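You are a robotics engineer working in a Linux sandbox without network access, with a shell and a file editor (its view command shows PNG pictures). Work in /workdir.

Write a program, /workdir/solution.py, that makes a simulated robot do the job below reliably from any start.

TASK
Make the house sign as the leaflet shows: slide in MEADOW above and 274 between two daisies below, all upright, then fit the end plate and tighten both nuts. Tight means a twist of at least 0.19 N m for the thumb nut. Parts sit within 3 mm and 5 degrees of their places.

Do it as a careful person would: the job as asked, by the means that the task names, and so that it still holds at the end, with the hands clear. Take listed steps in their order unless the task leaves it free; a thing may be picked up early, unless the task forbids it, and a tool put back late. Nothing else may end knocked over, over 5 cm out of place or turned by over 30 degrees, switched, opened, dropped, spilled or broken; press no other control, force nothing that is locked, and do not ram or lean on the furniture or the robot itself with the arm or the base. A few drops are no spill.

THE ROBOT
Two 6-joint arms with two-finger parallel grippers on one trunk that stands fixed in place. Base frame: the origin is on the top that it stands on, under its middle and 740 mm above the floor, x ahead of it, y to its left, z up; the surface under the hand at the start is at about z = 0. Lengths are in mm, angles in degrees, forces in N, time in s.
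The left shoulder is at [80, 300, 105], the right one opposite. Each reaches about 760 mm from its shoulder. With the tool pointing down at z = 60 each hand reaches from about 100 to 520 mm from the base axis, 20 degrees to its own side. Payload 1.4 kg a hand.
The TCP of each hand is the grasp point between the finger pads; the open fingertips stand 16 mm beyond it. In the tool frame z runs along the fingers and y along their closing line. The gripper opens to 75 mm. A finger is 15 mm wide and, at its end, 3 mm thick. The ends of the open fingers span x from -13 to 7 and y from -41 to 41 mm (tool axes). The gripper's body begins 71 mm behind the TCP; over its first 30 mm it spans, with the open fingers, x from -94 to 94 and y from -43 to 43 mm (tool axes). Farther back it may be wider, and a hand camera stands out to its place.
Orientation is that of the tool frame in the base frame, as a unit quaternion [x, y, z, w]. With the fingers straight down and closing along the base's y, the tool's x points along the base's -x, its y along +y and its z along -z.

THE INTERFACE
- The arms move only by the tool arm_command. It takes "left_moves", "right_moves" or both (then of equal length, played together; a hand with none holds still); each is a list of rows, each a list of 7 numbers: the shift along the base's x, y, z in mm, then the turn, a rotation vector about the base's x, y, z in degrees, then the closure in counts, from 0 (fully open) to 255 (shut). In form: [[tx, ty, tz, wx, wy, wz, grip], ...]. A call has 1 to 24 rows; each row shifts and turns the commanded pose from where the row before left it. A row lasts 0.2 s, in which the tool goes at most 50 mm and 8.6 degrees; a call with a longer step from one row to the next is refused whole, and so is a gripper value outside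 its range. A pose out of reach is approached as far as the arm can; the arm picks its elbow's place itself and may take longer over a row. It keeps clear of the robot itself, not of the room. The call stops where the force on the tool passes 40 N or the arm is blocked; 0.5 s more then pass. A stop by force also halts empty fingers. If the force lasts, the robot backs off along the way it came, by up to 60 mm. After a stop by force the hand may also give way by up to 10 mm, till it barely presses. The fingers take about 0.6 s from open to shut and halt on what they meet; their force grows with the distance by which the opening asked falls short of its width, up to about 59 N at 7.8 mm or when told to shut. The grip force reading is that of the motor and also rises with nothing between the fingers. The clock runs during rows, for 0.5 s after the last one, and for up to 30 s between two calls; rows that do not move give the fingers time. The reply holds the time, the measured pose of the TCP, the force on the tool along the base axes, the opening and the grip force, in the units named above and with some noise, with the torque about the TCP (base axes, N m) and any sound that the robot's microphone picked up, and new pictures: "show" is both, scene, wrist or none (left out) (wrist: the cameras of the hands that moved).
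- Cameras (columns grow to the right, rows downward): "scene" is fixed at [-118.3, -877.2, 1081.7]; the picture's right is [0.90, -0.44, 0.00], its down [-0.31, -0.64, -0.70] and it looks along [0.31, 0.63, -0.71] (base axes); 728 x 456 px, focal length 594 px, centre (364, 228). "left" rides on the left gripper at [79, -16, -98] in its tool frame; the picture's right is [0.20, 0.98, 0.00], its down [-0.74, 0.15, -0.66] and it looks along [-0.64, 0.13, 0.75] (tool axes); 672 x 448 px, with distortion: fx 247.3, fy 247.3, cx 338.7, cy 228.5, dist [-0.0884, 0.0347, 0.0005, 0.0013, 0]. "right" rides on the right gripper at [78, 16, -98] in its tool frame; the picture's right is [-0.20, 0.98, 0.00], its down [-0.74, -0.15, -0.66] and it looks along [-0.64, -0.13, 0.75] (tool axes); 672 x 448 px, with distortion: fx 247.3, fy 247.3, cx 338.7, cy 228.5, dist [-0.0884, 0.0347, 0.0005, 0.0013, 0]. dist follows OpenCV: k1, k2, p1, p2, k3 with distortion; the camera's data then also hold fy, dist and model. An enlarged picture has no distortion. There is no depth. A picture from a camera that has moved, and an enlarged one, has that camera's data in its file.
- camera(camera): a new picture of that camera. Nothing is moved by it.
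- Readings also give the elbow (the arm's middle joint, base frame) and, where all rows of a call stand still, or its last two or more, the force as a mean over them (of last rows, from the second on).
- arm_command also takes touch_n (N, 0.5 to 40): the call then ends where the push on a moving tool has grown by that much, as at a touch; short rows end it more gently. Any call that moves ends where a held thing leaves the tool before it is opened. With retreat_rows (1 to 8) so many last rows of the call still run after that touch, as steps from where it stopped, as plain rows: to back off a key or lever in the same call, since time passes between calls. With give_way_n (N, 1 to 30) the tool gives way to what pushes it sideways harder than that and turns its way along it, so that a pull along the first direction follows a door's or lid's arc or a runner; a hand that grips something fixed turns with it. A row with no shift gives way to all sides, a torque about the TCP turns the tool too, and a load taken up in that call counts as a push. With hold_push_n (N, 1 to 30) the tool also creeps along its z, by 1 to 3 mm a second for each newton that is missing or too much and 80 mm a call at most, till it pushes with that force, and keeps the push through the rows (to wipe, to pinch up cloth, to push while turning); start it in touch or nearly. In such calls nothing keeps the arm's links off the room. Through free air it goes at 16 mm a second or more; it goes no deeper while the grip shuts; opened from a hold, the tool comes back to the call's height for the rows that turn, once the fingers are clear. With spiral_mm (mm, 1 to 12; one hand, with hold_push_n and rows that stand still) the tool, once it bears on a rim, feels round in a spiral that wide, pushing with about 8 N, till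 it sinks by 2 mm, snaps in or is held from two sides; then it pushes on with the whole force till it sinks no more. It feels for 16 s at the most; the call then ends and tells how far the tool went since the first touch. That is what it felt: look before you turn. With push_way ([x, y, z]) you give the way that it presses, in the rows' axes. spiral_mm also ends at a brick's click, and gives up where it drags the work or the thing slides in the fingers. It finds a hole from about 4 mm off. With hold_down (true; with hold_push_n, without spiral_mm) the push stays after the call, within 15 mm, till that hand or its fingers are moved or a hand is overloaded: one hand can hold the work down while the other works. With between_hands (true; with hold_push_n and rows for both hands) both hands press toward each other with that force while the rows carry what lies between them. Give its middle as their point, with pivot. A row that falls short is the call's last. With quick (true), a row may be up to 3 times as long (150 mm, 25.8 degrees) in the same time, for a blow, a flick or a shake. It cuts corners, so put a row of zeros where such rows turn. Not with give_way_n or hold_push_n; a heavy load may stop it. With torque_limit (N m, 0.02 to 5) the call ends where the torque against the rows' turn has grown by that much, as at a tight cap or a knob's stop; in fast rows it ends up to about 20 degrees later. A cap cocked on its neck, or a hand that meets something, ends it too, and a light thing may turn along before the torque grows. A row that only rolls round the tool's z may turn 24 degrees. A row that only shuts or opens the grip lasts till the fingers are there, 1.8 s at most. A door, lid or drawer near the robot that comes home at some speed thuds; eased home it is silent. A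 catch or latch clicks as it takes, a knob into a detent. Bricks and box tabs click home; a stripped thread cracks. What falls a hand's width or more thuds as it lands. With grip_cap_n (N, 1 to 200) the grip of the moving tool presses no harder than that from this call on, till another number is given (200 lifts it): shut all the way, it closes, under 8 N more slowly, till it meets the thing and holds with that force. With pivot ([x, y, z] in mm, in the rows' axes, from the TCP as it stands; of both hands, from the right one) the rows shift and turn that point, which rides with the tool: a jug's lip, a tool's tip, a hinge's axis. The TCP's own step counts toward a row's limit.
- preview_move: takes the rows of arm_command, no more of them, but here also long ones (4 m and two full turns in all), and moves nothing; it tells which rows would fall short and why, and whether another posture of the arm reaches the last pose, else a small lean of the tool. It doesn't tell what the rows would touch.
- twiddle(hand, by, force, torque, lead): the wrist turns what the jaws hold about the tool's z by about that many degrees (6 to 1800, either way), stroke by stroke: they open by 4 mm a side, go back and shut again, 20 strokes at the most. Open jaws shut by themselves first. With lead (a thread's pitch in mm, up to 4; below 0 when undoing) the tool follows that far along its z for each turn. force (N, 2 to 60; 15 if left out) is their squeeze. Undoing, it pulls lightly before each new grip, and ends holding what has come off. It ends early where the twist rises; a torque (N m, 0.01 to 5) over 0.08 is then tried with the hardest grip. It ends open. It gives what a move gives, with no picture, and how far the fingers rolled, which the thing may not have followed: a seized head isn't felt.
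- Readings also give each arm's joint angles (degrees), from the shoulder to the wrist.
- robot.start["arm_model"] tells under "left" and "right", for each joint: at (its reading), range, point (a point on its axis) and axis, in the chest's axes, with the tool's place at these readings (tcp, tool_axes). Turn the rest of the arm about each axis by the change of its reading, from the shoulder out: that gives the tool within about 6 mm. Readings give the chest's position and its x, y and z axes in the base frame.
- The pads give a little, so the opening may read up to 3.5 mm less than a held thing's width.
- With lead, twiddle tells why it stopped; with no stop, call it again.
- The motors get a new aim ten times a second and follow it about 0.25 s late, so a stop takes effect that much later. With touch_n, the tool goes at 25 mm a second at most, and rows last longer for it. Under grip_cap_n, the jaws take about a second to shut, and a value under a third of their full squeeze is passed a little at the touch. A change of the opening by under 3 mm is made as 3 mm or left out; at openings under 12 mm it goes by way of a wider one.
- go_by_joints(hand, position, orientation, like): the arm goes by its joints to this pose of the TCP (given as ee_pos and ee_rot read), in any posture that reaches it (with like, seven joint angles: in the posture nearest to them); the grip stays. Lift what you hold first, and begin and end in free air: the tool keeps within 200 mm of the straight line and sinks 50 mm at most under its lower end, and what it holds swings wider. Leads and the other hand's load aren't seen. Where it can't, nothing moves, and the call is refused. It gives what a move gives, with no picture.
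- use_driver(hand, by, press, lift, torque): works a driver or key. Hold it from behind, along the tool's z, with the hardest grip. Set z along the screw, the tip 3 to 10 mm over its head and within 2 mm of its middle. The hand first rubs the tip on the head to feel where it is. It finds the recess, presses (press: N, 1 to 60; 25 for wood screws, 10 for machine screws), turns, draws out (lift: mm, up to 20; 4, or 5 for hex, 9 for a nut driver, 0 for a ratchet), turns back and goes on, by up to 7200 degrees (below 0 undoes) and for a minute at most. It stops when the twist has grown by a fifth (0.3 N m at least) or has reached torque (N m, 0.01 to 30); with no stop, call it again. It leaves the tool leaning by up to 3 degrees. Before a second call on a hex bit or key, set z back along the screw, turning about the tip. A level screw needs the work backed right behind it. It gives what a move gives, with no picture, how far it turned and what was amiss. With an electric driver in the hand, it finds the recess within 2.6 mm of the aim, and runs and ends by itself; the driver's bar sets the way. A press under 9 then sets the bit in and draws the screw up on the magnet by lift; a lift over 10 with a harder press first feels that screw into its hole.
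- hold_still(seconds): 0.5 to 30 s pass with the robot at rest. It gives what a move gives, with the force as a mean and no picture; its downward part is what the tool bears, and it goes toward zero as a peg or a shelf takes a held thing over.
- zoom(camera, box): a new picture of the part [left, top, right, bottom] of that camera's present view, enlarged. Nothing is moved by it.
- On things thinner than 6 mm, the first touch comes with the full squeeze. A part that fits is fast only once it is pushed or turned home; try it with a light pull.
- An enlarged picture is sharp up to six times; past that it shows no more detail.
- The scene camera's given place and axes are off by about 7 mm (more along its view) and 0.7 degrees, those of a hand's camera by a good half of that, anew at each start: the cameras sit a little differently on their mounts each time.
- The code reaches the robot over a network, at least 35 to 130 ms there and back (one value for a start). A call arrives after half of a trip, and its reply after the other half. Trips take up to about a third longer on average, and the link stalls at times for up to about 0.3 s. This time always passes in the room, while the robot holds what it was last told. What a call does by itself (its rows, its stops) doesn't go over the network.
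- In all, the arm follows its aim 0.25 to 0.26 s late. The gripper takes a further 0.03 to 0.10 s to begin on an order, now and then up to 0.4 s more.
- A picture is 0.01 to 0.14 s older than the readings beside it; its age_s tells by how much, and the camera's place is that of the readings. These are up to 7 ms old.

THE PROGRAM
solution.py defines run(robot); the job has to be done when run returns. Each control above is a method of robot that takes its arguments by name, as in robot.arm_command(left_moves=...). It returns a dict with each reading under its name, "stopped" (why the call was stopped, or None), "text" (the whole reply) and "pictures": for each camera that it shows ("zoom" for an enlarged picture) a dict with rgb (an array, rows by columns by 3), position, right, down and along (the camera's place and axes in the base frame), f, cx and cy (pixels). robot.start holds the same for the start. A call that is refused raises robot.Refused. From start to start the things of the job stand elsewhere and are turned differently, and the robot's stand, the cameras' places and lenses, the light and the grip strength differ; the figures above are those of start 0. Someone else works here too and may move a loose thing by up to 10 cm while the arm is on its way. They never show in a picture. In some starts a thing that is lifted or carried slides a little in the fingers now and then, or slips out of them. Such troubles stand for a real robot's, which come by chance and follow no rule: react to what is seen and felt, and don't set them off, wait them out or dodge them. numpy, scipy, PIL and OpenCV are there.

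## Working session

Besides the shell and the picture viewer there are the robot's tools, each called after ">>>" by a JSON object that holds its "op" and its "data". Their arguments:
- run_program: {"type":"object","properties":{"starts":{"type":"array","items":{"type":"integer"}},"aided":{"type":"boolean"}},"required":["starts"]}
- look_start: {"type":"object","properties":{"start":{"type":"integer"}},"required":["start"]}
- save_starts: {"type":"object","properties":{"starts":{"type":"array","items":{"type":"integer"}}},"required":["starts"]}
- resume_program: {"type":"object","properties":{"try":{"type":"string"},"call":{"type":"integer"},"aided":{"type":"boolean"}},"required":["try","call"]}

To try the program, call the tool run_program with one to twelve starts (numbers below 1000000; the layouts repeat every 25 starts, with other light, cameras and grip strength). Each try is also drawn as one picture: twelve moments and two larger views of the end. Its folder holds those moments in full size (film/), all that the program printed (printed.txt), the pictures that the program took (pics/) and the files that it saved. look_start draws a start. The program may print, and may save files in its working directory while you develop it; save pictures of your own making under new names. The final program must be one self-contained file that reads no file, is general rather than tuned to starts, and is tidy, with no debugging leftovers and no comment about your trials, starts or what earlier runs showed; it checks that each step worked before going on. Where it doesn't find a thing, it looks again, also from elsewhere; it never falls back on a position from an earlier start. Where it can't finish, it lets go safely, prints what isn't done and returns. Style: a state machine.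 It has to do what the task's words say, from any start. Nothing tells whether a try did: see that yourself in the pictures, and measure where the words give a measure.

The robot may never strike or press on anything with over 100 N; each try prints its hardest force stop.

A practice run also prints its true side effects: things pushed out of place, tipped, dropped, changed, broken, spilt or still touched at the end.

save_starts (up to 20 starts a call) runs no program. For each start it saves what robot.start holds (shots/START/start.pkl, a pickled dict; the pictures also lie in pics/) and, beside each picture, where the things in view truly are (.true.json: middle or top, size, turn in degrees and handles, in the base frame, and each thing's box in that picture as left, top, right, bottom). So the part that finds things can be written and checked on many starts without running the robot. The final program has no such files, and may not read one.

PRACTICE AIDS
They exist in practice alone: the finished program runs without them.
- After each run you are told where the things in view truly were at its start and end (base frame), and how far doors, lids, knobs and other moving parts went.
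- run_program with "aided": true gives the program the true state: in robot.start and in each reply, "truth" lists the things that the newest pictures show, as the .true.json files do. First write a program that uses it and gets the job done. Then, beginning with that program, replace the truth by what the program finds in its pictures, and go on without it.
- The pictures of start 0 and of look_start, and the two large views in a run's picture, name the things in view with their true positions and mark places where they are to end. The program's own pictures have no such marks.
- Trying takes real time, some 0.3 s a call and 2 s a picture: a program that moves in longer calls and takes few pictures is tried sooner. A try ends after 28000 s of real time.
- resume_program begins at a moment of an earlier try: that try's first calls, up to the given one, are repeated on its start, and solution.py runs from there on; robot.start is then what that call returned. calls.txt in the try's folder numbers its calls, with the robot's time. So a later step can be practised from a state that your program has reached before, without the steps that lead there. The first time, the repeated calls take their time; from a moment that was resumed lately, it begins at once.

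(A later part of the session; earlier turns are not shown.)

```bash
cd /workdir && cat src/e_find.py src/f_world.py
```

```text
# ---------------------------------------------------------------- finding things in a picture

BLUE, YELLOW, RED, WOOD = (-0.75, -1.1), (-0.3, 1.2), (-0.55, 1.1), (-0.4, 0.45)
ON_TABLE = (8, 8, 8, 1.5, 1.5, 8)
FINGER_OUTLINES = {
    -1: ([(6.6, 3.4, 12.4), (6.6, 4.5, 6.1), (6.6, 5.9, -1.5), (6.6, 7.2, -10.1), (6.6, 11.4, -21.1), (6.6, 17, -34.3)],
         [(5, 0.7, 16.1), (0.2, 1, 17.7), (-8.2, 1.8, 22.2), (-12.7, 1.8, 18.4), (-19, 2, 13), (-28, 2.4, 5.3)],
         [(6.4, 2.9, 14.4), (6.4, 2, 14.8)]),
    1: ([(6.6, 1.7, 13.2), (6.6, 2.7, 7.8), (6.6, 3.9, 1.2), (6.6, 5, -6.6), (6.6, 7.8, -16.1), (6.6, 13, -27.9)],
        [(5, -1, 14.6), (0.2, -0.8, 15.4), (-8.2, 1.1, 18.8), (-12.7, 1.4, 14.6), (-19, 1.6, 8.8), (-28, 2.5, 0.6)],
        [(6.5, -0.1, 14.4), (6.4, 1.2, 14.8)])}


def painted_face(label):
    """Brightness and warmth of a tile's face, at 2 cells a mm about its middle (rows along x)."""
    face = np.zeros((161, 161, 2), np.float32)
    face[:, round(80 + 2 * BAND_Y):], face[:, :round(80 + 2 * WAVE_Y)] = YELLOW, BLUE
    for width, *points in GLYPHS.get(label, ()):
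        cells = np.round(80 + 2 * np.reshape(points, (-1, 2))[:, ::-1]).astype(np.int32)
        cv2.polylines(face, [cells], False, RED if label == "daisy" else BLUE, round(2 * width - 1))
    if label == "daisy":
        cv2.circle(face, (83, 80), 8, YELLOW, -1)
    return cv2.GaussianBlur(face, (0, 0), 2)


def unit(patches):
    """Patches (..., samples, channels) as zero-mean unit vectors, for correlation."""
    centred = (patches - patches.mean(-2, keepdims=True)).reshape(patches.shape[:-2] + (-1,))
    return centred / (length(centred)[..., None] + 1e-6)


FACE_POINTS = grid(np.arange(-15, 15.1, 1.5), np.arange(-25.5, 25.6, 1.5), [TILE_THICK])
ON_GLYPH = np.abs(FACE_POINTS[:, 1] - 1.5) < 17
FACES = np.array([painted_face(label)[tuple((80 + 2 * FACE_POINTS[:, :2]).astype(int).T)] for label in GLYPHS])


def stencil(pattern, reach, cell, yaw):
    """A pattern, given as a function of a thing's own x and y, as a kernel for a plan."""
    steps = np.arange(-reach, reach + 0.1, cell)
    x, y = np.meshgrid(steps, steps, indexing="ij")
    cosine, sine = np.cos(np.radians(yaw)), np.sin(np.radians(yaw))
    return pattern(cosine * x + sine * y, cosine * y - sine * x).astype(np.float32)


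def region_mean(image, seen, kernel):
    """Mean of the seen cells under a kernel, and the share of the kernel that is seen."""
    weight = cv2.filter2D(seen.astype(np.float32), -1, kernel, borderType=cv2.BORDER_CONSTANT)
    total = cv2.filter2D(image * seen, -1, kernel, borderType=cv2.BORDER_CONSTANT)
    return total / np.maximum(weight, 0.5), weight / kernel.sum()


def peaks(scores, yaws, xs, ys, least, spacing, most):
    """Poses of the highest local maxima of scores (yaw, x, y)."""
    best = scores.max(0).astype(np.float32)
    size = int(spacing / (xs[1] - xs[0])) * 2 + 1
    cells = np.argwhere((best == cv2.dilate(best, np.ones((size, size)))) & (best > least))
    cells = sorted(cells, key=lambda cell: -best[tuple(cell)])[:most]
    return [flat(xs[i], ys[j], yaws[scores[:, i, j].argmax()]) for i, j in cells]


def window(view, middle, reach, cell, height):
    """A plan at a height around a place, cut down to what the view shows of it."""
    xs, ys = (middle[k] + np.arange(-reach[k], reach[k] + 0.1, cell) for k in range(2))
    colour, seen = view.plan(inv(view.camera) @ shift(z=height), xs, ys)
    seen &= np.hypot(xs[:, None] - view.camera[0, 3], ys - view.camera[1, 3]) < 2.4 * view.camera[2, 3]
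    if seen.sum() * cell ** 2 < 2000:
        return None
    rows, columns = (slice(k.min(), k.max() + 1) for k in np.nonzero(seen))
    return colour[rows, columns], seen[rows, columns], xs[rows], ys[columns]


def match_face(view, places, labels):
    """Correlation of the picture with tile faces at several places: of the whole, and of the glyph."""
    uv = view.pixels(apply(places, FACE_POINTS))
    blur = 0.7 * view.focal[0] / length(places[0, :3, 3])
    patches = view.sample(cv2.GaussianBlur(view.colour[..., :2], (0, 0), blur), uv)
    seen = view.shows(uv).mean(0) > 0.7
    if seen.mean() < 0.6:
        return np.zeros((2, len(places), len(labels)))
    faces = FACES[[list(GLYPHS).index(label) for label in labels]]
    return np.array([unit(patches[:, part]) @ unit(faces[:, part]).T for part in (seen, seen & ON_GLYPH)])


def edge_stages(view, shape, in_camera, *reaches):
    """Fitting stages that search so many mm, but two pixels at least."""
    scale = view.focal[0] / length(in_camera[:3, 3])
    return [(shape.edges, max(2.0, round(reach * scale)), None) for reach in reaches]


def read_tile(view, place, spread=ON_TABLE):
    """Label and fit of the tile near a place in the camera's frame, or None."""
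    labels, ray = list(GLYPHS), place[:3, 3] + TILE_THICK * place[:3, 2]
    for step in (1, 0.4):
        nudges = step * grid((-3, 0, 3), (-3, 0, 3), (-7, 0, 7), (-0.06, 0, 0.06))
        places = shift(*(nudges[:, 3:] * ray).T) @ place @ flat(*nudges[:, :3].T)
        whole = match_face(view, places, labels)[0]
        at, which = np.unravel_index(whole.argmax(), whole.shape)
        place = places[at]
        if whole.max() < 0.5:
            return None
    fit = view.fit(place, edge_stages(view, SHAPES[labels[which]], place, 3, 2, 1, 1), spread)
    whole, glyph = match_face(view, fit.in_camera[None], labels)[:, 0]
    second, first = np.argsort(glyph)[-2:]
    sure = whole[first] > 0.7 and glyph[first] > max(0.6, glyph[second] + 0.1) and fit.share > 0.7
    return (labels[first], fit) if sure and WIDTHS[labels[first]] == WIDTHS[labels[which]] else None


def find_tiles(view, middle, reach, spread=ON_TABLE):
    """Tiles are first spotted by their yellow band, white middle and blue wave."""
    plan = window(view, middle, reach, 3.0, TILE_THICK)
    if plan is None:
        return []
    colour, seen, xs, ys = plan
    yaws, scores = np.arange(0, 360, 15), []
    for yaw in yaws:
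        def part(low, high, channel):
            kernel = stencil(lambda x, y: (np.abs(x) < 16.5) & (y > low) & (y < high), 33, 3.0, yaw)
            return region_mean(colour[..., channel], seen, kernel)
        (band, a), (wave, b), (below, _), (above, _) = part(21.5, 27.5, 1), part(-27, -20, 1), part(-27, -20, 0), part(-19, 21, 0)
        middle_warmth = part(-19, 21, 1)[0]
        scores.append(np.minimum.reduce([band - middle_warmth + 0.2, middle_warmth - wave, 1.5 * (above - below)])
                      * (np.minimum(a, b) > 0.5) + 0.15 * (band - wave) * (np.minimum(a, b) > 0.5))
    found = [read_tile(view, inv(view.camera) @ place, spread) for place in peaks(np.array(scores), yaws, xs, ys, 0.22, 12, 24)]
    return distinct([pair for pair in found if pair])


def find_nuts(view, middle, reach, spread=ON_TABLE):
    """Nuts are discs that are warmer in colour than all around them."""
    plan = window(view, middle, reach, 2.0, NUT_HEIGHT * 0.7)
    if plan is None:
        return []
    colour, seen, xs, ys = plan
    disc, share = region_mean(colour[..., 1], seen, stencil(lambda x, y: np.hypot(x, y) < 10.5, 12, 2.0, 0))
    around = [region_mean(colour[..., 1], seen, stencil(lambda x, y: np.hypot(x - 21, y) < 5, 26, 2.0, yaw))[0]
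              for yaw in range(0, 360, 60)]
    scores = (disc - np.sort(around, 0)[-2]) * (share > 0.8)
    found = []
    for place in peaks(scores[None], [0], xs, ys, 0.25, 14, 8):
        fit = fit_nut(view, inv(view.camera) @ place, spread)
        if fit.share > 0.7 and fit.count > 50 and has_hole(view, fit.in_camera):
            found.append(("nut", fit))
    return distinct(found)


def fit_nut(view, place, spread):
    nut, scale = SHAPES["nut"], view.focal[0] / length(place[:3, 3])

    def rim(eye):
        edges = nut.edges(eye)
        far_side = ((eye - edges[:, :3]) * edges[:, 6:]).sum(1) < 0
        return edges[(length(edges[:, :2]) > 6) & (far_side | (edges[:, 2] == 0))]
    stages = [(rim, max(2.0, round(reach * scale)), -WARMTH) for reach in (4, 2)]
    return view.fit(place, stages + edge_stages(view, nut, place, 1.2, 0.8), (*spread[:5], 0.01))


def has_hole(view, place):
    rings = np.array([circle(0, 0, NUT_HEIGHT, radius, 12)[:, :3] for radius in (1.2, 7.5)])
    inner, outer = np.median(view.sample(view.colour, view.pixels(apply(place, rings)))[..., 0], 1)
    return outer - inner > 0.12


def slab_scores(warmth, seen, half, cell, yaws):
    """How much colder in colour a rectangle is than its surroundings, at its least telling part."""
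    reach, scores = cell * np.ceil((np.hypot(*half) + 20) / cell), []
    for yaw in yaws:
        def mean(pattern):
            return region_mean(warmth, seen, stencil(pattern, reach, cell, yaw))
        inside, share = mean(lambda x, y: (np.abs(x) < half[0]) & (np.abs(y) < half[1]))
        sides = [mean(lambda x, y: (np.abs(k * x - half[0] - 8) < 6) & (np.abs(y) < half[1]))[0] for k in (1, -1)]
        sides += [mean(lambda x, y: (np.abs(k * y - half[1] - 8) < 6) & (np.abs(x) < half[0]))[0] for k in (1, -1)]
        scores.append((np.sort(sides, 0)[:3].mean(0) - inside) * (share > 0.6))
    return np.array(scores)


def fit_slab(view, label, place, reach, spread):
    """Fit the frame or the plate: first its outline against the wood, then all its edges."""
    shape, scale = SHAPES[label], view.focal[0] / length(place[:3, 3])
    reaches = [round(r * scale) for r in (reach, reach / 2, reach / 4) if r * scale > 2.5]
    return view.fit(place, [(shape.outline, r, WARMTH) for r in reaches] + edge_stages(view, shape, place, 1.5, 1, 0.7), spread)


def find_plates(view, middle, reach, spread=ON_TABLE):
    plan = window(view, middle, reach, 4.0, PLATE_THICK)
    if plan is None:
        return []
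    colour, seen, xs, ys = plan
    yaws = np.arange(0, 180, 7.5)
    scores = slab_scores(colour[..., 1] + 0.3 * colour[..., 0], seen, SHAPES["plate"].half, 4.0, yaws)
    fits = [fit_slab(view, "plate", inv(view.camera) @ place, 8, spread) for place in peaks(scores, yaws, xs, ys, 0.3, 30, 3)]
    return distinct([("plate", fit) for fit in fits if fit.share > 0.65 and fit.count > 110])


def distinct(found):
    kept = []
    for label, fit in sorted(found, key=lambda pair: -pair[1].count):
        if all(length(fit.in_camera[:3, 3] - other.in_camera[:3, 3]) > 20 for _, other in kept):
            kept.append((label, fit))
    return kept


def find_mount(view, side):
    """Pose of a hand camera in its tool frame, from the outline of the open fingers; None if unclear."""
    edges = []
    for finger, lines in FINGER_OUTLINES.items():
        for line, outward, step in zip(lines, (finger * Y, -finger * Y, Z), (1.2, 1.2, 0.23)):
            points = (np.array(line) + OPEN / 2 * Y) * (1, finger, 1)
            edges += [segment(a, b, outward, step) for a, b in zip(points, points[1:])]
    edges, expected = np.vstack(edges) * np.tile((1, side, 1), 3), inv(nominal_mount(side))
    nudges = grid(range(-10, 11), range(-9, 10), range(-10, 11, 2)) @ expected[:3, :3]
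    normals = 2 * view.edge_normals(expected, edges[::3])[1]
    uv = view.pixels(apply(expected, edges[::3, :3] + nudges[:, None]))
    brightness = cv2.GaussianBlur(view.colour[..., 0], (0, 0), 1)
    contrast = np.clip(view.sample(brightness, uv + normals) - view.sample(brightness, uv - normals), -0.3, 0.5)
    fit = view.fit(expected, [(lambda eye: edges, reach, BRIGHTNESS) for reach in (4, 3, 2, 2)],
                   (10, 10, 10, 0.3, 0.3, 0.3), start=expected @ shift(*nudges[contrast.mean(1).argmax()]))
    return inv(fit.in_camera) if fit.share > 0.8 else None


def hide_hand(view, mount, gap):
    for side in (1, -1):
        hull = finger_hull(side, gap)
        view.hide(apply(inv(mount), (hull[:, None] + grid((-1.5, 1.5), (-2, 2), (1,))).reshape(-1, 3)))
    view.hide(apply(inv(mount), corners(box(-90, 14, -60, 60, -100, -58))))


# ---------------------------------------------------------------- what is known of the table

SYMMETRY = {"plate": 180, "nut": 0.001}
CELL = 5.0
MAP_X, MAP_Y = np.arange(-150, 850, CELL), np.arange(-900, 900, CELL)


def motions(T):
    """The six small motions of a frame, as rows of shift, spin and a point on the spin's axis."""
    return np.c_[np.kron(np.eye(2), T[:3, :3].T), np.tile(T[:3, 3], (6, 1))]


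def felt_at(T, rows):
    """The twists that such motions give to a pose, as columns."""
    shifts = rows[:, :3] + np.cross(np.radians(rows[:, 3:6]), T[:3, 3] - rows[:, 6:])
    return np.c_[shifts @ T[:3, :3], rows[:, 3:6] @ T[:3, :3]].T


class HandEye:
    """A hand camera at the moment of one picture."""
    UNSTEADY = np.array([1, 1, 1, 0.2, 0.2, 0.2])

    def __init__(self, arm):
        self.owner, self.q, self.terms, self.known_for = arm, arm.q, arm.error_terms(arm.q), None

    def camera(self):
        arm = self.owner
        if self.known_for is not arm.error:
            links = arm.chain(self.q + (self.terms * arm.error[:18].reshape(3, 6)).sum(0))
            tool = links[-1] @ twist(arm.error[18:])
            joints = np.tile([motions(link)[3 + axis] for link, axis in zip(links, JOINT_AXES)], (3, 1))
            joints[:, 3:6] *= self.terms.reshape(18, 1)
            self.pose, self.motions, self.known_for = tool @ arm.mount, np.vstack([joints, motions(tool)]), arm.error
        return self.pose


class SceneEye:
    """The fixed camera, with the error of its given pose."""
    UNSTEADY = np.array([1, 1, 3, 0.05, 0.05, 0.05])
    ERROR_MEAN, ERROR_SPREAD = np.zeros(6), np.array([6, 6, 12, 0.6, 0.6, 0.6])

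    def __init__(self, picture):
        axes = Rotation.from_matrix(np.c_[picture["right"], picture["down"], picture["along"]]).as_matrix()
        self.given, self.error, self.owner = pose(axes, picture["position"]), np.zeros(6), self
        self.motions = motions(self.given)

    def camera(self):
        return self.given @ twist(self.error)


class Mark:
    """A thing at one place of rest, with the fits that show it there."""

    def __init__(self, label, T):
        self.label, self.pose, self.sightings = label, flat(T[0, 3], T[1, 3], yaw_of(T)), []

    def facing(self, T):
        """Of the poses that look alike, the one nearest to T."""
        period = SYMMETRY.get(self.label, 360)
        return self.pose @ turn(2, period * np.round((yaw_of(T) - yaw_of(self.pose)) / period))

    def matches(self, T, within):
        return apart(self.pose, T) < within and abs(wrap(yaw_of(T) - yaw_of(self.facing(T)))) < 3 + within / 4

    def add(self, eye, fit):
        camera = eye.camera()
        wobble = felt_at(camera @ fit.in_camera, motions(camera)) * eye.UNSTEADY
        floor = np.array([0.3, 0.3, 0.3 + 0.004 * length(fit.in_camera[:3, 3]), 0.3, 0.3, 0.1])
        spread = inv(fit.information + 1e-4 * np.eye(6)) + wobble @ wobble.T + np.diag(floor ** 2)
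        self.sightings = self.sightings[:20] + self.sightings[20:][-50:] + [(eye, fit.in_camera, inv(spread))]


def calibrate(owners, marks, rounds):
    """Adjust the errors of the arms and of the scene camera, and the marks, until all sightings agree."""
    edges = np.cumsum([0] + [len(owner.error) for owner in owners])
    parts, n = {owner: slice(a, b) for owner, a, b in zip(owners, edges, edges[1:])}, edges[-1]
    stiffness = np.concatenate([owner.ERROR_SPREAD for owner in owners]) ** -2.0
    for _ in range(rounds):
        A, followers = np.diag(stiffness), []
        b = stiffness * np.concatenate([owner.ERROR_MEAN - owner.error for owner in owners])
        for mark in marks:
            N, g = np.diag(np.r_[np.zeros(n), [1e-6] * 3]), np.zeros(n + 3)
            for eye, in_camera, weight in mark.sightings:
                seen = eye.camera() @ in_camera
                T = mark.facing(seen)
                residual, J = untwist(inv(T) @ seen), np.zeros((6, n + 3))
                J[:, parts[eye.owner]] = felt_at(T, eye.motions)
                J[:2, n:n + 2], J[5, n + 2] = -T[:2, :2].T, -1
                weighted = J.T @ weight / (1 + residual @ weight @ residual / 12)
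                N, g = N + weighted @ J, g - weighted @ residual
            K = np.linalg.solve(N[n:, n:], np.c_[N[n:, :n], g[n:]])
            A, b = A + N[:n, :n] - N[:n, n:] @ K[:, :n], b + g[:n] - N[:n, n:] @ K[:, n]
            followers.append(K)
        step = np.linalg.solve(A, b)
        for owner in owners:
            owner.error = owner.error + step[parts[owner]]
        for mark, K in zip(marks, followers):
            dx, dy, dyaw = K[:, n] - K[:, :n] @ step
            mark.pose = shift(dx, dy) @ mark.pose @ turn(2, dyaw)


def disc(radius):
    size = 2 * round(radius / CELL) + 1
    return cv2.getStructuringElement(cv2.MORPH_ELLIPSE, (size, size))


class TableMap:
    """What the views show of the table: bare wood, small things, and large pale things that stand up."""

    def __init__(self, views):
        shape = (len(MAP_X), len(MAP_Y))
        looks, wood, pale, warmth = (np.zeros(shape, np.float32) for _ in range(4))
        for view in views:
            colour, seen = view.plan(inv(view.camera), MAP_X, MAP_Y)
            height = view.camera[2, 3]
            distance = np.hypot(MAP_X[:, None] - view.camera[0, 3], MAP_Y - view.camera[1, 3])
            seen &= distance < 2.2 * height
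            woody = seen & (colour[..., 1] > 0.27) & (colour[..., 1] < 0.95) & (colour[..., 0] > 4.3)
            if woody.sum() < 300:
                continue
            relative = colour - np.median(colour[woody], 0)
            weight = seen * (1 + (distance / height) ** 2) ** -1.5
            looks += weight
            wood += weight * ((np.abs(relative[..., 1]) < 0.2) & (relative[..., 0] > -0.75) & (relative[..., 0] < 0.4))
            pale += weight * (relative[..., 0] > -0.6)
            warmth += weight * np.clip(relative[..., 1], -0.6, 0.1)
        self.seen = looks > 0
        self.wood, self.warmth = wood > 0.5 * looks, warmth / np.maximum(looks, 1e-6)
        self.pale = ~self.wood & (pale > 0.4 * looks)
```

```bash
cd /workdir && cat build.py dev/harness.py dev/dv.py dev/lay.py dev/x3.py dev/g3.py dev/g4.py dev/g5.py dev/mont.py; ls runs
```

```text
"""build.py [extra.py]  -> solution.py from src/*.py (+ a development tail)"""
import glob,sys
text=''.join(open(f).read() for f in sorted(glob.glob('/workdir/src/*.py')))
open('/workdir/dev/sol.py','w').write(text)
if sys.argv[1:]!=['lib']: open('/workdir/solution.py','w').write(text+''.join('\n\n'+open(f).read() for f in sys.argv[1:]))
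"""development only: logs all calls and replies"""
import pickle, time, traceback, numpy as np
class Tap:
    def __init__(s, robot):
        s._r=robot; s.start=robot.start; s.Refused=robot.Refused; s.f=open('tap.pkl','wb'); s.n=0
        pickle.dump(dict(robot.start),s.f); s.txt=open('tap.txt','w'); s.truth=robot.start.get('truth')
    def __getattr__(s,name):
        def call(**kw):
            t=time.time()
            try: r=getattr(s._r,name)(**kw)
            except s._r.Refused as e:
                pickle.dump((name,kw,('refused',str(e))),s.f); s.txt.write(f'{s.n} {name} REFUSED {e}\n'); s.n+=1; raise
            s.n+=1; pickle.dump((name,kw,dict(r)),s.f); s.f.flush()
            if r.get('truth'): s.truth=r['truth']
            k={a:(b if 'moves' not in a else len(b)) for a,b in kw.items()}
            extra=[l for l in r['text'].split('\n') if not l.startswith(('left_','right_','chest','time_s'))]
            s.txt.write(f"{s.n} {name} {k} t={r.get('time_s')} real={time.time()-t:.1f} stop={r.get('stopped')} {' | '.join(extra)[:400]}\n"); s.txt.flush()
            return r
        return call
def load(run):
    f=open(f'/workdir/runs/{run}/tap.pkl','rb'); start=pickle.load(f); calls=[]
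    while True:
        try: calls.append(pickle.load(f))
        except (EOFError,pickle.UnpicklingError): return start,calls
class Refused(Exception): pass
class Replay:
    """feeds the logged replies back in order"""
    Refused=Refused
    def __init__(s,run): s.start,s.calls=load(run); s.n=0; s.truth=s.start.get('truth')
    def __getattr__(s,name):
        def call(**kw):
            if s.n>=len(s.calls): raise SystemExit('end of log')
            n,k,r=s.calls[s.n]; s.n+=1
            if n!=name: raise SystemExit(f'diverged at {s.n}: {name} vs {n}')
            if isinstance(r,tuple): raise Refused(r[1])
            if r.get('truth'): s.truth=r['truth']
            return r
        return call
import sys,pickle; sys.path.insert(0,'/workdir/dev')
from sol import *
np.set_printoptions(precision=2,suppress=True,linewidth=170)
class FixedEye:
    def __init__(s,p): s.T=pose(Rotation.from_matrix(np.c_[p['right'],p['down'],p['along']]).as_matrix(),p['position'])
    def camera(s): return s.T
def drawfit(rgb,v,f,sc=1,im=None):
    if im is None: im=cv2.resize(np.asarray(rgb)[:,:,::-1],None,fx=sc,fy=sc,interpolation=cv2.INTER_CUBIC).copy()
    if f is not None and f.detail:
        for p,g in zip(v.pixels(apply(f.in_camera,f.detail[0][:,:3])),f.detail[2]): cv2.circle(im,tuple(int(x) for x in ((p+.5)*sc-.5)*8),6,(0,255,0) if g else (0,0,255),-1,cv2.LINE_AA,3)
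    return im
def tile(ims,cols):
    H=max(i.shape[0] for i in ims);W=max(i.shape[1] for i in ims); M=np.zeros(((len(ims)+cols-1)//cols*H,cols*W,3),np.uint8)
    for k,i in enumerate(ims): M[k//cols*H:k//cols*H+i.shape[0],k%cols*W:k%cols*W+i.shape[1]]=i
    return M
LAB={'letter m tile':'M','letter e tile':'E','letter a tile':'A','letter d tile':'D','letter o tile':'O','letter w tile':'W','number two tile':'2','number seven tile':'7','number four tile':'4','number five tile':'5','daisy tile':'*','end plate':'plate','thumb nut':'nut','slate sign frame':'frame'}
import json,glob,numpy as np,cv2
def truth(s):
    seen={}
    for f in glob.glob(f'/workdir/shots/{s}/pics/*.true.json'):
        for t in json.load(open(f))['things']: seen[(t['name'],tuple(t['centre']))]=t
    return list(seen.values())
if __name__=='__main__':
    ims=[]
    for s in range(25):
        im=np.full((300,400,3),255,np.uint8); px=lambda x,y:(int(200-y/4),int(260-x/4))
        for y in(300,-300): cv2.circle(im,px(60,y),12,(0,0,0),1); cv2.circle(im,px(60,y),117,(200,200,200),1)
        cv2.circle(im,px(0,0),10,(0,0,0),-1)
        T=truth(s)
        for t in T:
            c=t['centre'];a=np.radians(t['yaw']);w,h=t['size'][:2];R=np.array([[np.cos(a),-np.sin(a)],[np.sin(a),np.cos(a)]])
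            P=np.array([px(*(c[:2]+R@[i*w/2,j*h/2])) for i,j in((1,1),(1,-1),(-1,-1),(-1,1))],np.int32)
            n=t['name'];col=(0,0,255) if 'nut' in n else (0,150,0) if 'plate' in n else (90,90,90) if 'frame' in n else (255,0,0)
            cv2.polylines(im,[P],True,col,1)
            if 'frame' in n: cv2.circle(im,px(*(c[:2]+R@[131,0])),4,(0,0,255),-1)
            if 'tile' in n: cv2.line(im,tuple(P[0]),tuple(P[3]),(0,200,255),2)
        cv2.putText(im,f'{s} ({len(T)})',(5,15),0,.5,(0,0,0)); cv2.rectangle(im,(0,0),(399,299),(0,0,0)); ims.append(im)
    cv2.imwrite('tmp/b.png',np.vstack([np.hstack(ims[i:i+5]) for i in range(0,25,5)]))
import sys,pickle; sys.path.insert(0,'/workdir/dev')
def run(robot):
    arms=[Arm(robot,'left'),Arm(robot,'right')]; L=[]; PARK=np.array([0,-35,75,85,0,0.])
    def shot(a,box=None):
        c=a.name if a else 'scene'
        r=robot.camera(camera=c) if box is None else robot.zoom(camera=c,box=box)
        L.append(dict(cam=c,box=box,q=a.q.copy() if a else None,qs=[b.q.copy() for b in arms],gap=a.gap if a else None,pic=list(r['pictures'].values())[0],truth=r.get('truth')))
    for a in arms:
        a.regain_step(); a.follow(a.sweep(np.r_[a.q[0],PARK[1:]])); a.follow(a.sweep(PARK))
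    shot(None)
    for b in ([0,0,400,250],[328,0,728,250],[0,206,400,456],[328,206,728,456]): shot(None,b)
    for a in arms:
        for az,roll in ((0,0),(-25,-90),(-55,0),(-70,90),(25,90),(55,0),(70,-90))[:7 if a.side>0 else 4]:
            a.follow(a.sweep(np.array([az*a.side,-15,85,85,0,roll*a.side])))
            shot(a); shot(a,[0,0,360,240]); shot(a,[312,0,672,240])
        a.follow(a.sweep(PARK))
    pickle.dump(dict(start=robot.start,log=L),open('survey.pkl','wb'))
from dv import *
import time
from lay import truth
def survey(s,verbose=True):
    D=pickle.load(open(f'/workdir/runs/012_start{s}/survey.pkl','rb')); L=D['log']
    class R: start=D['start']
    arms={h:Arm(R,h) for h in('left','right')}; scene=SceneEye(R.start['pictures']['scene']); owners=[*arms.values(),scene]
    for h,a in arms.items():
        Ms=[find_mount(View(e['pic'],None),a.side) for e in L if e['cam']==h and not e['box']]
        a.mount=nominal_mount(a.side)@twist(np.median([untwist(inv(nominal_mount(a.side))@M) for M in Ms if M is not None],0))
    marks=[];views=[]
    for e in L:
        if e['cam']=='scene': eye=scene
        else: a=arms[e['cam']]; a.q=e['q']; eye=HandEye(a)
        v=View(e['pic'],eye); v.rgb=e['pic']['rgb']; views.append(v); v.found=[]
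        if eye is not scene: hide_hand(v,a.mount,75)
        if not e['box']: continue
        t=time.time(); F=find_tiles(v,(350,0),(480,880),(10,10,25,3,3,8)); t1=time.time()-t
        F+=find_nuts(v,(350,0),(480,880),(10,10,25,3,3,8)); t2=time.time()-t
        F+=find_plates(v,(350,0),(480,880),(10,10,25,3,3,8)); v.found=F
        for lab,f in F:
            T=v.camera@f.in_camera; m=[m for m in marks if m.label==lab and m.matches(T,50)]
            if not m: m=[Mark(lab,T)]; marks+=m
            m[0].add(eye,f)
        t3=time.time()-t; calibrate(owners,marks,2)
        if verbose: print(e['cam'],' '.join(f'{l}:{f.share:.2f}/{(v.camera@f.in_camera)[2,3]:.0f}' for l,f in F),np.array([t1,t2,t3,time.time()-t]))
    calibrate(owners,marks,6)
    T=truth(s)
    for m in marks:
        t=min((t for t in T if LAB.get(t['name'])==m.label),key=lambda t:length(t['centre'][:2]-m.pose[:2,3]),default=None)
        print(m.label,len(m.sightings),m.pose[:2,3],*((m.pose[:2,3]-t['centre'][:2],round(wrap(yaw_of(m.pose)-t['yaw']),1)) if t else ()),'z',np.array([(e.camera()@C)[2,3] for e,C,w in m.sightings]).round(0))
    for o in owners: print(o.error)
    return views,marks,owners
if __name__=='__main__':
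    ims=[]
    for s in map(int,sys.argv[1:]):
        views,marks,owners=survey(s,len(sys.argv)==2)
        M=TableMap(views); im=np.zeros(M.wood.shape+(3,),np.uint8); im[M.seen]=60; im[M.wood]=(80,150,200); im[M.pale]=255
        ims+=[im[::-1,::-1],np.dstack([np.clip(200+300*M.warmth,0,255).astype(np.uint8)]*3)[::-1,::-1]]
    cv2.imwrite('/workdir/tmp/a.png',cv2.resize(tile(ims,2),None,fx=2.5,fy=2.5,interpolation=cv2.INTER_NEAREST))
from dv import *
L=pickle.load(open('/workdir/runs/006_start13/log.pkl','rb'))['log']
V=[View(e['pic'],FixedEye(e['pic'])) for e in L]
for i,(e,v) in enumerate(zip(L,V)): print(i,e['cam'],e['tag'],v.focal[0].round(),v.camera[:3,3])
ims=[]
i0=[i for i,e in enumerate(L) if 'dist' in e['pic']]
for i in i0:
    F=find_plates(V[i],(470,233),(150,150),(20,20,25,4,4,8))
    if F and F[0][1].count>150:
        C=F[0][1].in_camera; print(i,F[0][1].share,untwist(V[i].camera@C))
        for j in (i+1,):
            v=V[j]; sh=Shape([box(-1,1,-1,1,0,1)],[rectangle(-25,25,-78,78,6,2.5)])
            f=v.fit(C,[(sh.edges,r,None) for r in(6,4,2,2)],(20,20,25,4,4,8)); print('  zoom',j,f.share,f.count)
            v.colour=np.asarray(L[j]['pic']['rgb'],np.float32)
            im,ok=v.plan(f.in_camera@shift(z=6),np.arange(-45,45.01,.1),np.arange(-90,90.01,.1)); im=np.clip(im*1.5,0,255).astype(np.uint8)[:,:,::-1].copy()
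            cv2.rectangle(im,(120,200),(1680,700),(0,255,0),1)
            for y in(-68,68): cv2.circle(im,(900+y*10,450),40,(0,255,0),1)
            eye=inv(f.in_camera@shift(z=6))[:3,3]; print(eye)
            for dz,col in((-4,(0,0,255)),(-8,(255,0,0)),(-12,(0,255,255))):
                P=grid((-25,25),(-78,78),(dz,))[[0,1,3,2]]; G=eye+(P-eye)*(eye[2]/(eye[2]-dz)); cv2.polylines(im,[((G[:,1::-1]+(90,45))*10).astype(np.int32)],True,col,1)
            ims.append(im)
cv2.imwrite('/workdir/tmp/a.png',ims[-1] if len(ims)==1 else np.vstack(ims[:2]))
from dv import *
L=pickle.load(open('/workdir/runs/006_start13/log.pkl','rb'))['log']
V=[View(e['pic'],FixedEye(e['pic'])) for e in L]
M=find_mount(V[0],1)
for v in V[:8]: hide_hand(v,M,75)
sp=(20,20,10,4,4,4)
f=fit_slab(V[0],'frame',inv(V[0].camera)@flat(332,214,-92),25,sp); print(f.share,f.count)
for _ in range(2): f=fit_slab(V[0],'frame',f.in_camera,6,sp); print(f.share,f.count)
f1=fit_slab(V[1],'frame',f.in_camera,2,sp); print(f1.share,f1.count,untwist(inv(f.in_camera)@f1.in_camera),inv(f1.in_camera)[:3,3]); C=f1.in_camera
cv2.imwrite('/workdir/tmp/b.png',drawfit(L[1]['pic']['rgb'],V[1],f1,2))
def section(j,x,y0):
    v=V[j]; v.colour=np.asarray(L[j]['pic']['rgb'],np.float32)
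    P=pose(np.c_[-Z,Y,X],(x,0,0)); zs=np.arange(-40,2,.1); ys=np.arange(y0-15,y0+15,.05); zs=np.arange(-40,-8,.05)
    im,ok=v.plan(C@P,zs,ys); im=np.clip(im*1.7,0,255).astype(np.uint8)[:,:,::-1].copy()
    for z in range(10,40,2):
        cv2.putText(im,str(z),(0,int((40-z)*20)+4),0,.45,(0,255,255))
        for y in range(y0-14,y0+15,2): cv2.circle(im,(int((y-y0+15)*20),int((40-z)*20)),1,(0,255,0),-1)
    for y in range(y0-14,y0+15,2): cv2.putText(im,str(y),(int((y-y0+15)*20)-10,635),0,.4,(0,255,255))
    cv2.putText(im,f'view {j} x={x}',(200,20),0,.6,(0,0,255)); return im
cv2.imwrite('/workdir/tmp/a.png',tile([section(2,156,0),section(3,156,68),section(4,156,-68),section(2,105,0),section(3,131,68),section(4,131,-68)],3))
import sys,cv2,numpy as np
out=sys.argv[1]; cols=int(sys.argv[2]); sc=float(sys.argv[3]); fs=sys.argv[4:]
ims=[]
for f in fs:
    im=cv2.imread(f); im=cv2.resize(im,None,fx=sc,fy=sc,interpolation=cv2.INTER_AREA if sc<1 else cv2.INTER_CUBIC)
    cv2.putText(im,f.split('/')[-1][:-4],(4,14),0,0.45,(0,255,255),1); ims.append(im)
H=max(i.shape[0] for i in ims);W=max(i.shape[1] for i in ims)
rows=(len(ims)+cols-1)//cols
M=np.zeros((rows*H,cols*W,3),np.uint8)
for k,i in enumerate(ims): M[k//cols*H:k//cols*H+i.shape[0],k%cols*W:k%cols*W+i.shape[1]]=i
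cv2.imwrite(out,M)
003_start12
004_start13
005_start13
006_start13
007_start17
007_start42
008_start17
009_start17
010_start13
010_start19
011_start13
012_start0
012_start1
012_start10
012_start12
```

View /workdir/start0/pics/000_scene.png

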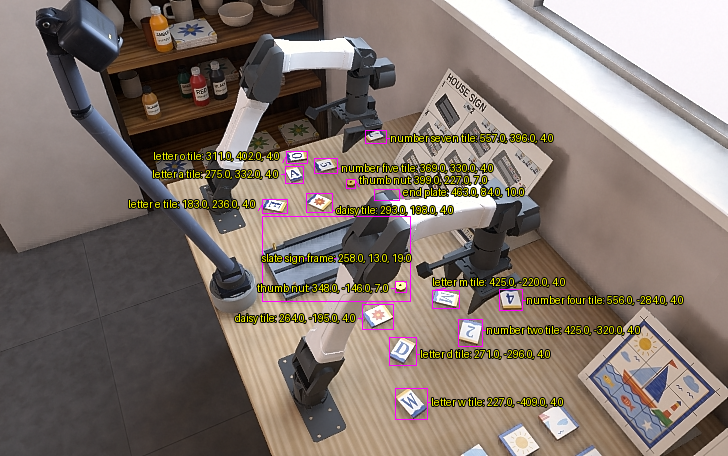

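```bash
cd /workdir && python dev/lay.py && cd dev && python g3.py 0 1 10 | cut -c1-150 | tail -75
```

```text
7 5 [543.56 413.69] [-13.44  17.69] 1.9 z [-14.   2.   2.  -3.  -2.]
nut 1 [102.11 851.74] [-296.89  624.74] 127.9 z [-3.]
daisy 4 [ 265.35 -189.44] z [-2. 13.  5.  6.]
4 5 [ 564.09 -270.71] [ 8.09 13.29] 1.7 z [ 2. -8. -2.  0. -0.]
W 2 [ 234.05 -406.55] [7.05 2.45] 2.1 z [-2. 11.]
nut 2 [ 629.77 -582.36] [ 281.77 -436.36] 95.6 z [ 4. 34.]
5 4 [355.93 340.88] [-13.07  10.88] 1.9 z [ 1. -3. -1.  1.]
O 3 [294.61 410.92] [-16.39   8.92] 2.0 z [-2. -1.  2.]
nut 1 [762.79 260.54] [363.79  33.54] -106.8 z [-8.]
daisy 3 [282.88 204.84] z [-3. -2.  4.]
E 5 [169.32 240.33] [-13.68   4.33] 1.8 z [1. 2. 2. 7. 3.]
2 6 [ 432.84 -310.97] [7.84 9.03] 1.4 z [ 7.  5. -1. -3. -1. -2.]
nut 2 [385.79 238.74] [-13.21  11.74] 102.7 z [2. 5.]
plate 2 [464.51 107.32] [ 1.51 23.32] 1.0 z [ 2. -2.]
M 5 [ 431.7  -210.54] [6.7  9.46] 1.9 z [ 4. -5.  0. -0. -1.]
D 2 [ 275.72 -291.64] [4.72 4.36] 1.9 z [11.  3.]
nut 1 [ 349.13 -140.97] [1.13 5.03] -85.3 z [4.]
A 4 [259.01 339.87] [-15.99   7.87] 1.9 z [ 1. -3. 12.  3.]
nut 1 [621.78 145.9 ] [222.78 -81.1 ] 14.9 z [-2.]
nut 1 [606.39  67.71] [ 207.39 -159.29] -114.9 z [-6.]
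[ 1.62  0.04 -0.48  3.62 -0.12  1.37 -0.23  0.11  0.03  0.47  0.02  0.05  0.    0.08 -0.05  0.99  0.38  0.3   0.88  0.7  -0.37  0.27 -0.04  0.01]
[ 2.71  0.42 -1.7   0.06  0.66 -2.5   0.45 -0.55  0.15 -0.03  0.09 -0.08  0.   -0.04 -0.21  1.05  0.3   0.3   0.39 -1.02 -0.18 -0.09 -0.1  -0.02]
[ 5.93 -1.22 -9.34  0.02 -0.07 -1.77]
7 5 [315.97 556.09] [-12.03   5.09] 1.1 z [ 3. -2. -7. -3.  3.]
5 5 [304.91 635.4 ] z [ 3. -1.  0.  0. -1.]
daisy 5 [505.84 572.52] z [11. -1. -2. -2.  7.]
plate 10 [419.68 296.19] [-10.32   4.19] -178.6 z [-11.   7.   7.   7.  16.   7.   4.   6.   3.   4.]
nut 4 [442.34 160.18] [-8.66  3.18] -29.8 z [ 4.  3. -1.  5.]
2 7 [242.17  44.63] [-6.83 -0.37] 1.2 z [0. 0. 2. 2. 1. 2. 3.]
daisy 8 [ 399.6  -126.37] z [ 4.  3.  3. -1. -5. -2. -2. -0.]
nut 1 [ 629.67 -240.94] [ 178.67 -397.94] 140.1 z [-0.]
D 4 [356.54   4.05] [-6.46  1.05] 1.2 z [ -2.   1. -14.   1.]
nut 2 [623.28 369.14] [172.28 212.14] -169.8 z [-12.  -7.]
nut 3 [539.45 274.18] [ 88.45 117.18] 165.8 z [-18.  -6.  -4.]
A 4 [418.86 536.18] [-12.14   6.18] 0.8 z [-0. -3. -2.  3.]
nut 4 [315.28 492.67] [-13.72   3.67] -128.9 z [12.  2.  2.  2.]
nut 1 [800.32 339.46] [349.32 182.46] 16.4 z [-2.]
W 5 [122.31 228.2 ] [-11.69   0.2 ] 0.4 z [-3. -2. -2.  1.  0.]
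M 3 [ 236.47 -103.97] [-5.53 -0.97] 0.9 z [ 2.  3. -0.]
nut 1 [ 402.42 -129.62] [ -48.58 -286.62] -151.6 z [4.]
4 4 [ 29.34 128.48] [-10.66  -2.52] 0.2 z [-1.  2.  5.  4.]
nut 1 [ 416.2 -466.8] [ -34.8 -623.8] 117.8 z [-1.]
plate 1 [ 270.17 -390.97] [-159.83 -682.97] -90.7 z [-5.]
nut 2 [597.16 312.84] [146.16 155.84] 39.4 z [-3. -8.]
nut 1 [740.45 435.57] [289.45 278.57] 146.6 z [-1.]
O 4 [ 55.17 642.21] [-17.83   1.21] 0.7 z [1. 1. 0. 2.]
E 3 [141.31 545.83] [-14.69   1.83] 1.2 z [-0. -0.  2.]
nut 1 [ 607.8  -381.38] [ 156.8  -538.38] 134.0 z [-2.]
[ 0.71 -0.19 -0.    2.46 -0.02 -1.59 -0.09  0.05  0.06  0.13  0.05  0.08  0.   -0.01 -0.05  0.93  0.57  0.3   0.48  0.56 -0.22  0.06 -0.15 -0.05]
[ 1.59 -0.06 -0.33  1.81  1.71  1.04  0.36 -0.08 -0.04  0.12  0.11  0.1   0.    0.   -0.09  0.86  0.53  0.29  0.08 -2.23 -0.22 -0.21  0.11  0.09]
[ 4.13  2.75 -9.65 -1.01 -0.36  0.35]
2 6 [388.7  118.79] [-0.3   1.79] 0.9 z [ 4. -0. -3. -2. -3. -7.]
D 7 [301.73 367.53] [-4.27  3.53] 0.3 z [ 1. -5. -0. -1. -3. -1.  1.]
M 7 [423.9  272.22] [-1.1   5.22] 0.6 z [ 6. -2. -6. -5. -8. -2. -2.]
plate 7 [458.76 450.68] [-1.24  6.68] 1.0 z [ 15.  12.  -3. -12.   2.   2.   3.]
4 5 [197.04 112.13] [-1.96 -0.87] 1.1 z [-14.   2.   0.   1.   1.]
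daisy 6 [139.05 201.26] z [-9.  1.  0. -2.  0.  1.]
nut 6 [452.5  172.12] [-2.5   3.12] -114.2 z [ 9. -0.  1. -1. -1. 22.]
nut 1 [ 469.01 -353.8 ] [  14.01 -522.8 ] -105.5 z [2.]
plate 1 [ 282.3  -217.63] [-177.7  -661.63] 173.9 z [8.]
daisy 5 [291.07 704.23] z [ 2.  6.  6. 26. -2.]
5 4 [362.94 738.1 ] z [-4. -3.  1. -0.]
7 2 [540.82 729.62] [-4.18  8.62] 0.5 z [-6. -1.]
A 5 [137.76 677.08] [-8.24  4.08] 1.1 z [ 1.  3.  8. 10. 10.]
E 3 [446.   724.13] [-5.    8.13] 1.0 z [-10.  -5.   0.]
nut 2 [419.36 613.72] [-5.64  7.72] -5.6 z [4. 0.]
O 3 [ 87.22 755.68] [-9.78  5.68] 0.0 z [-3.  7. 19.]
W 3 [128.6   44.64] z [ 5. -0.  1.]
nut 1 [ 699.39 -145.35] [ 244.39 -314.35] 48.1 z [22.]
[ 1.28  0.22 -0.71  1.44  0.41  0.4  -0.24 -0.31  0.2  -0.05 -0.07  0.04  0.   -0.03 -0.09  0.8   0.84  0.3  -0.03  0.14 -0.22 -0.09 -0.2   0.  ]
[ 2.79 -0.34 -0.47 -0.77  1.92  2.44  0.44  0.08 -0.   -0.08  0.01 -0.09  0.   -0.02 -0.08  0.83  0.35  0.31 -0.71 -1.39 -0.03  0.    0.05  0.1 ]
[ 10.52   0.3  -12.48  -0.14  -0.28  -0.65]
```

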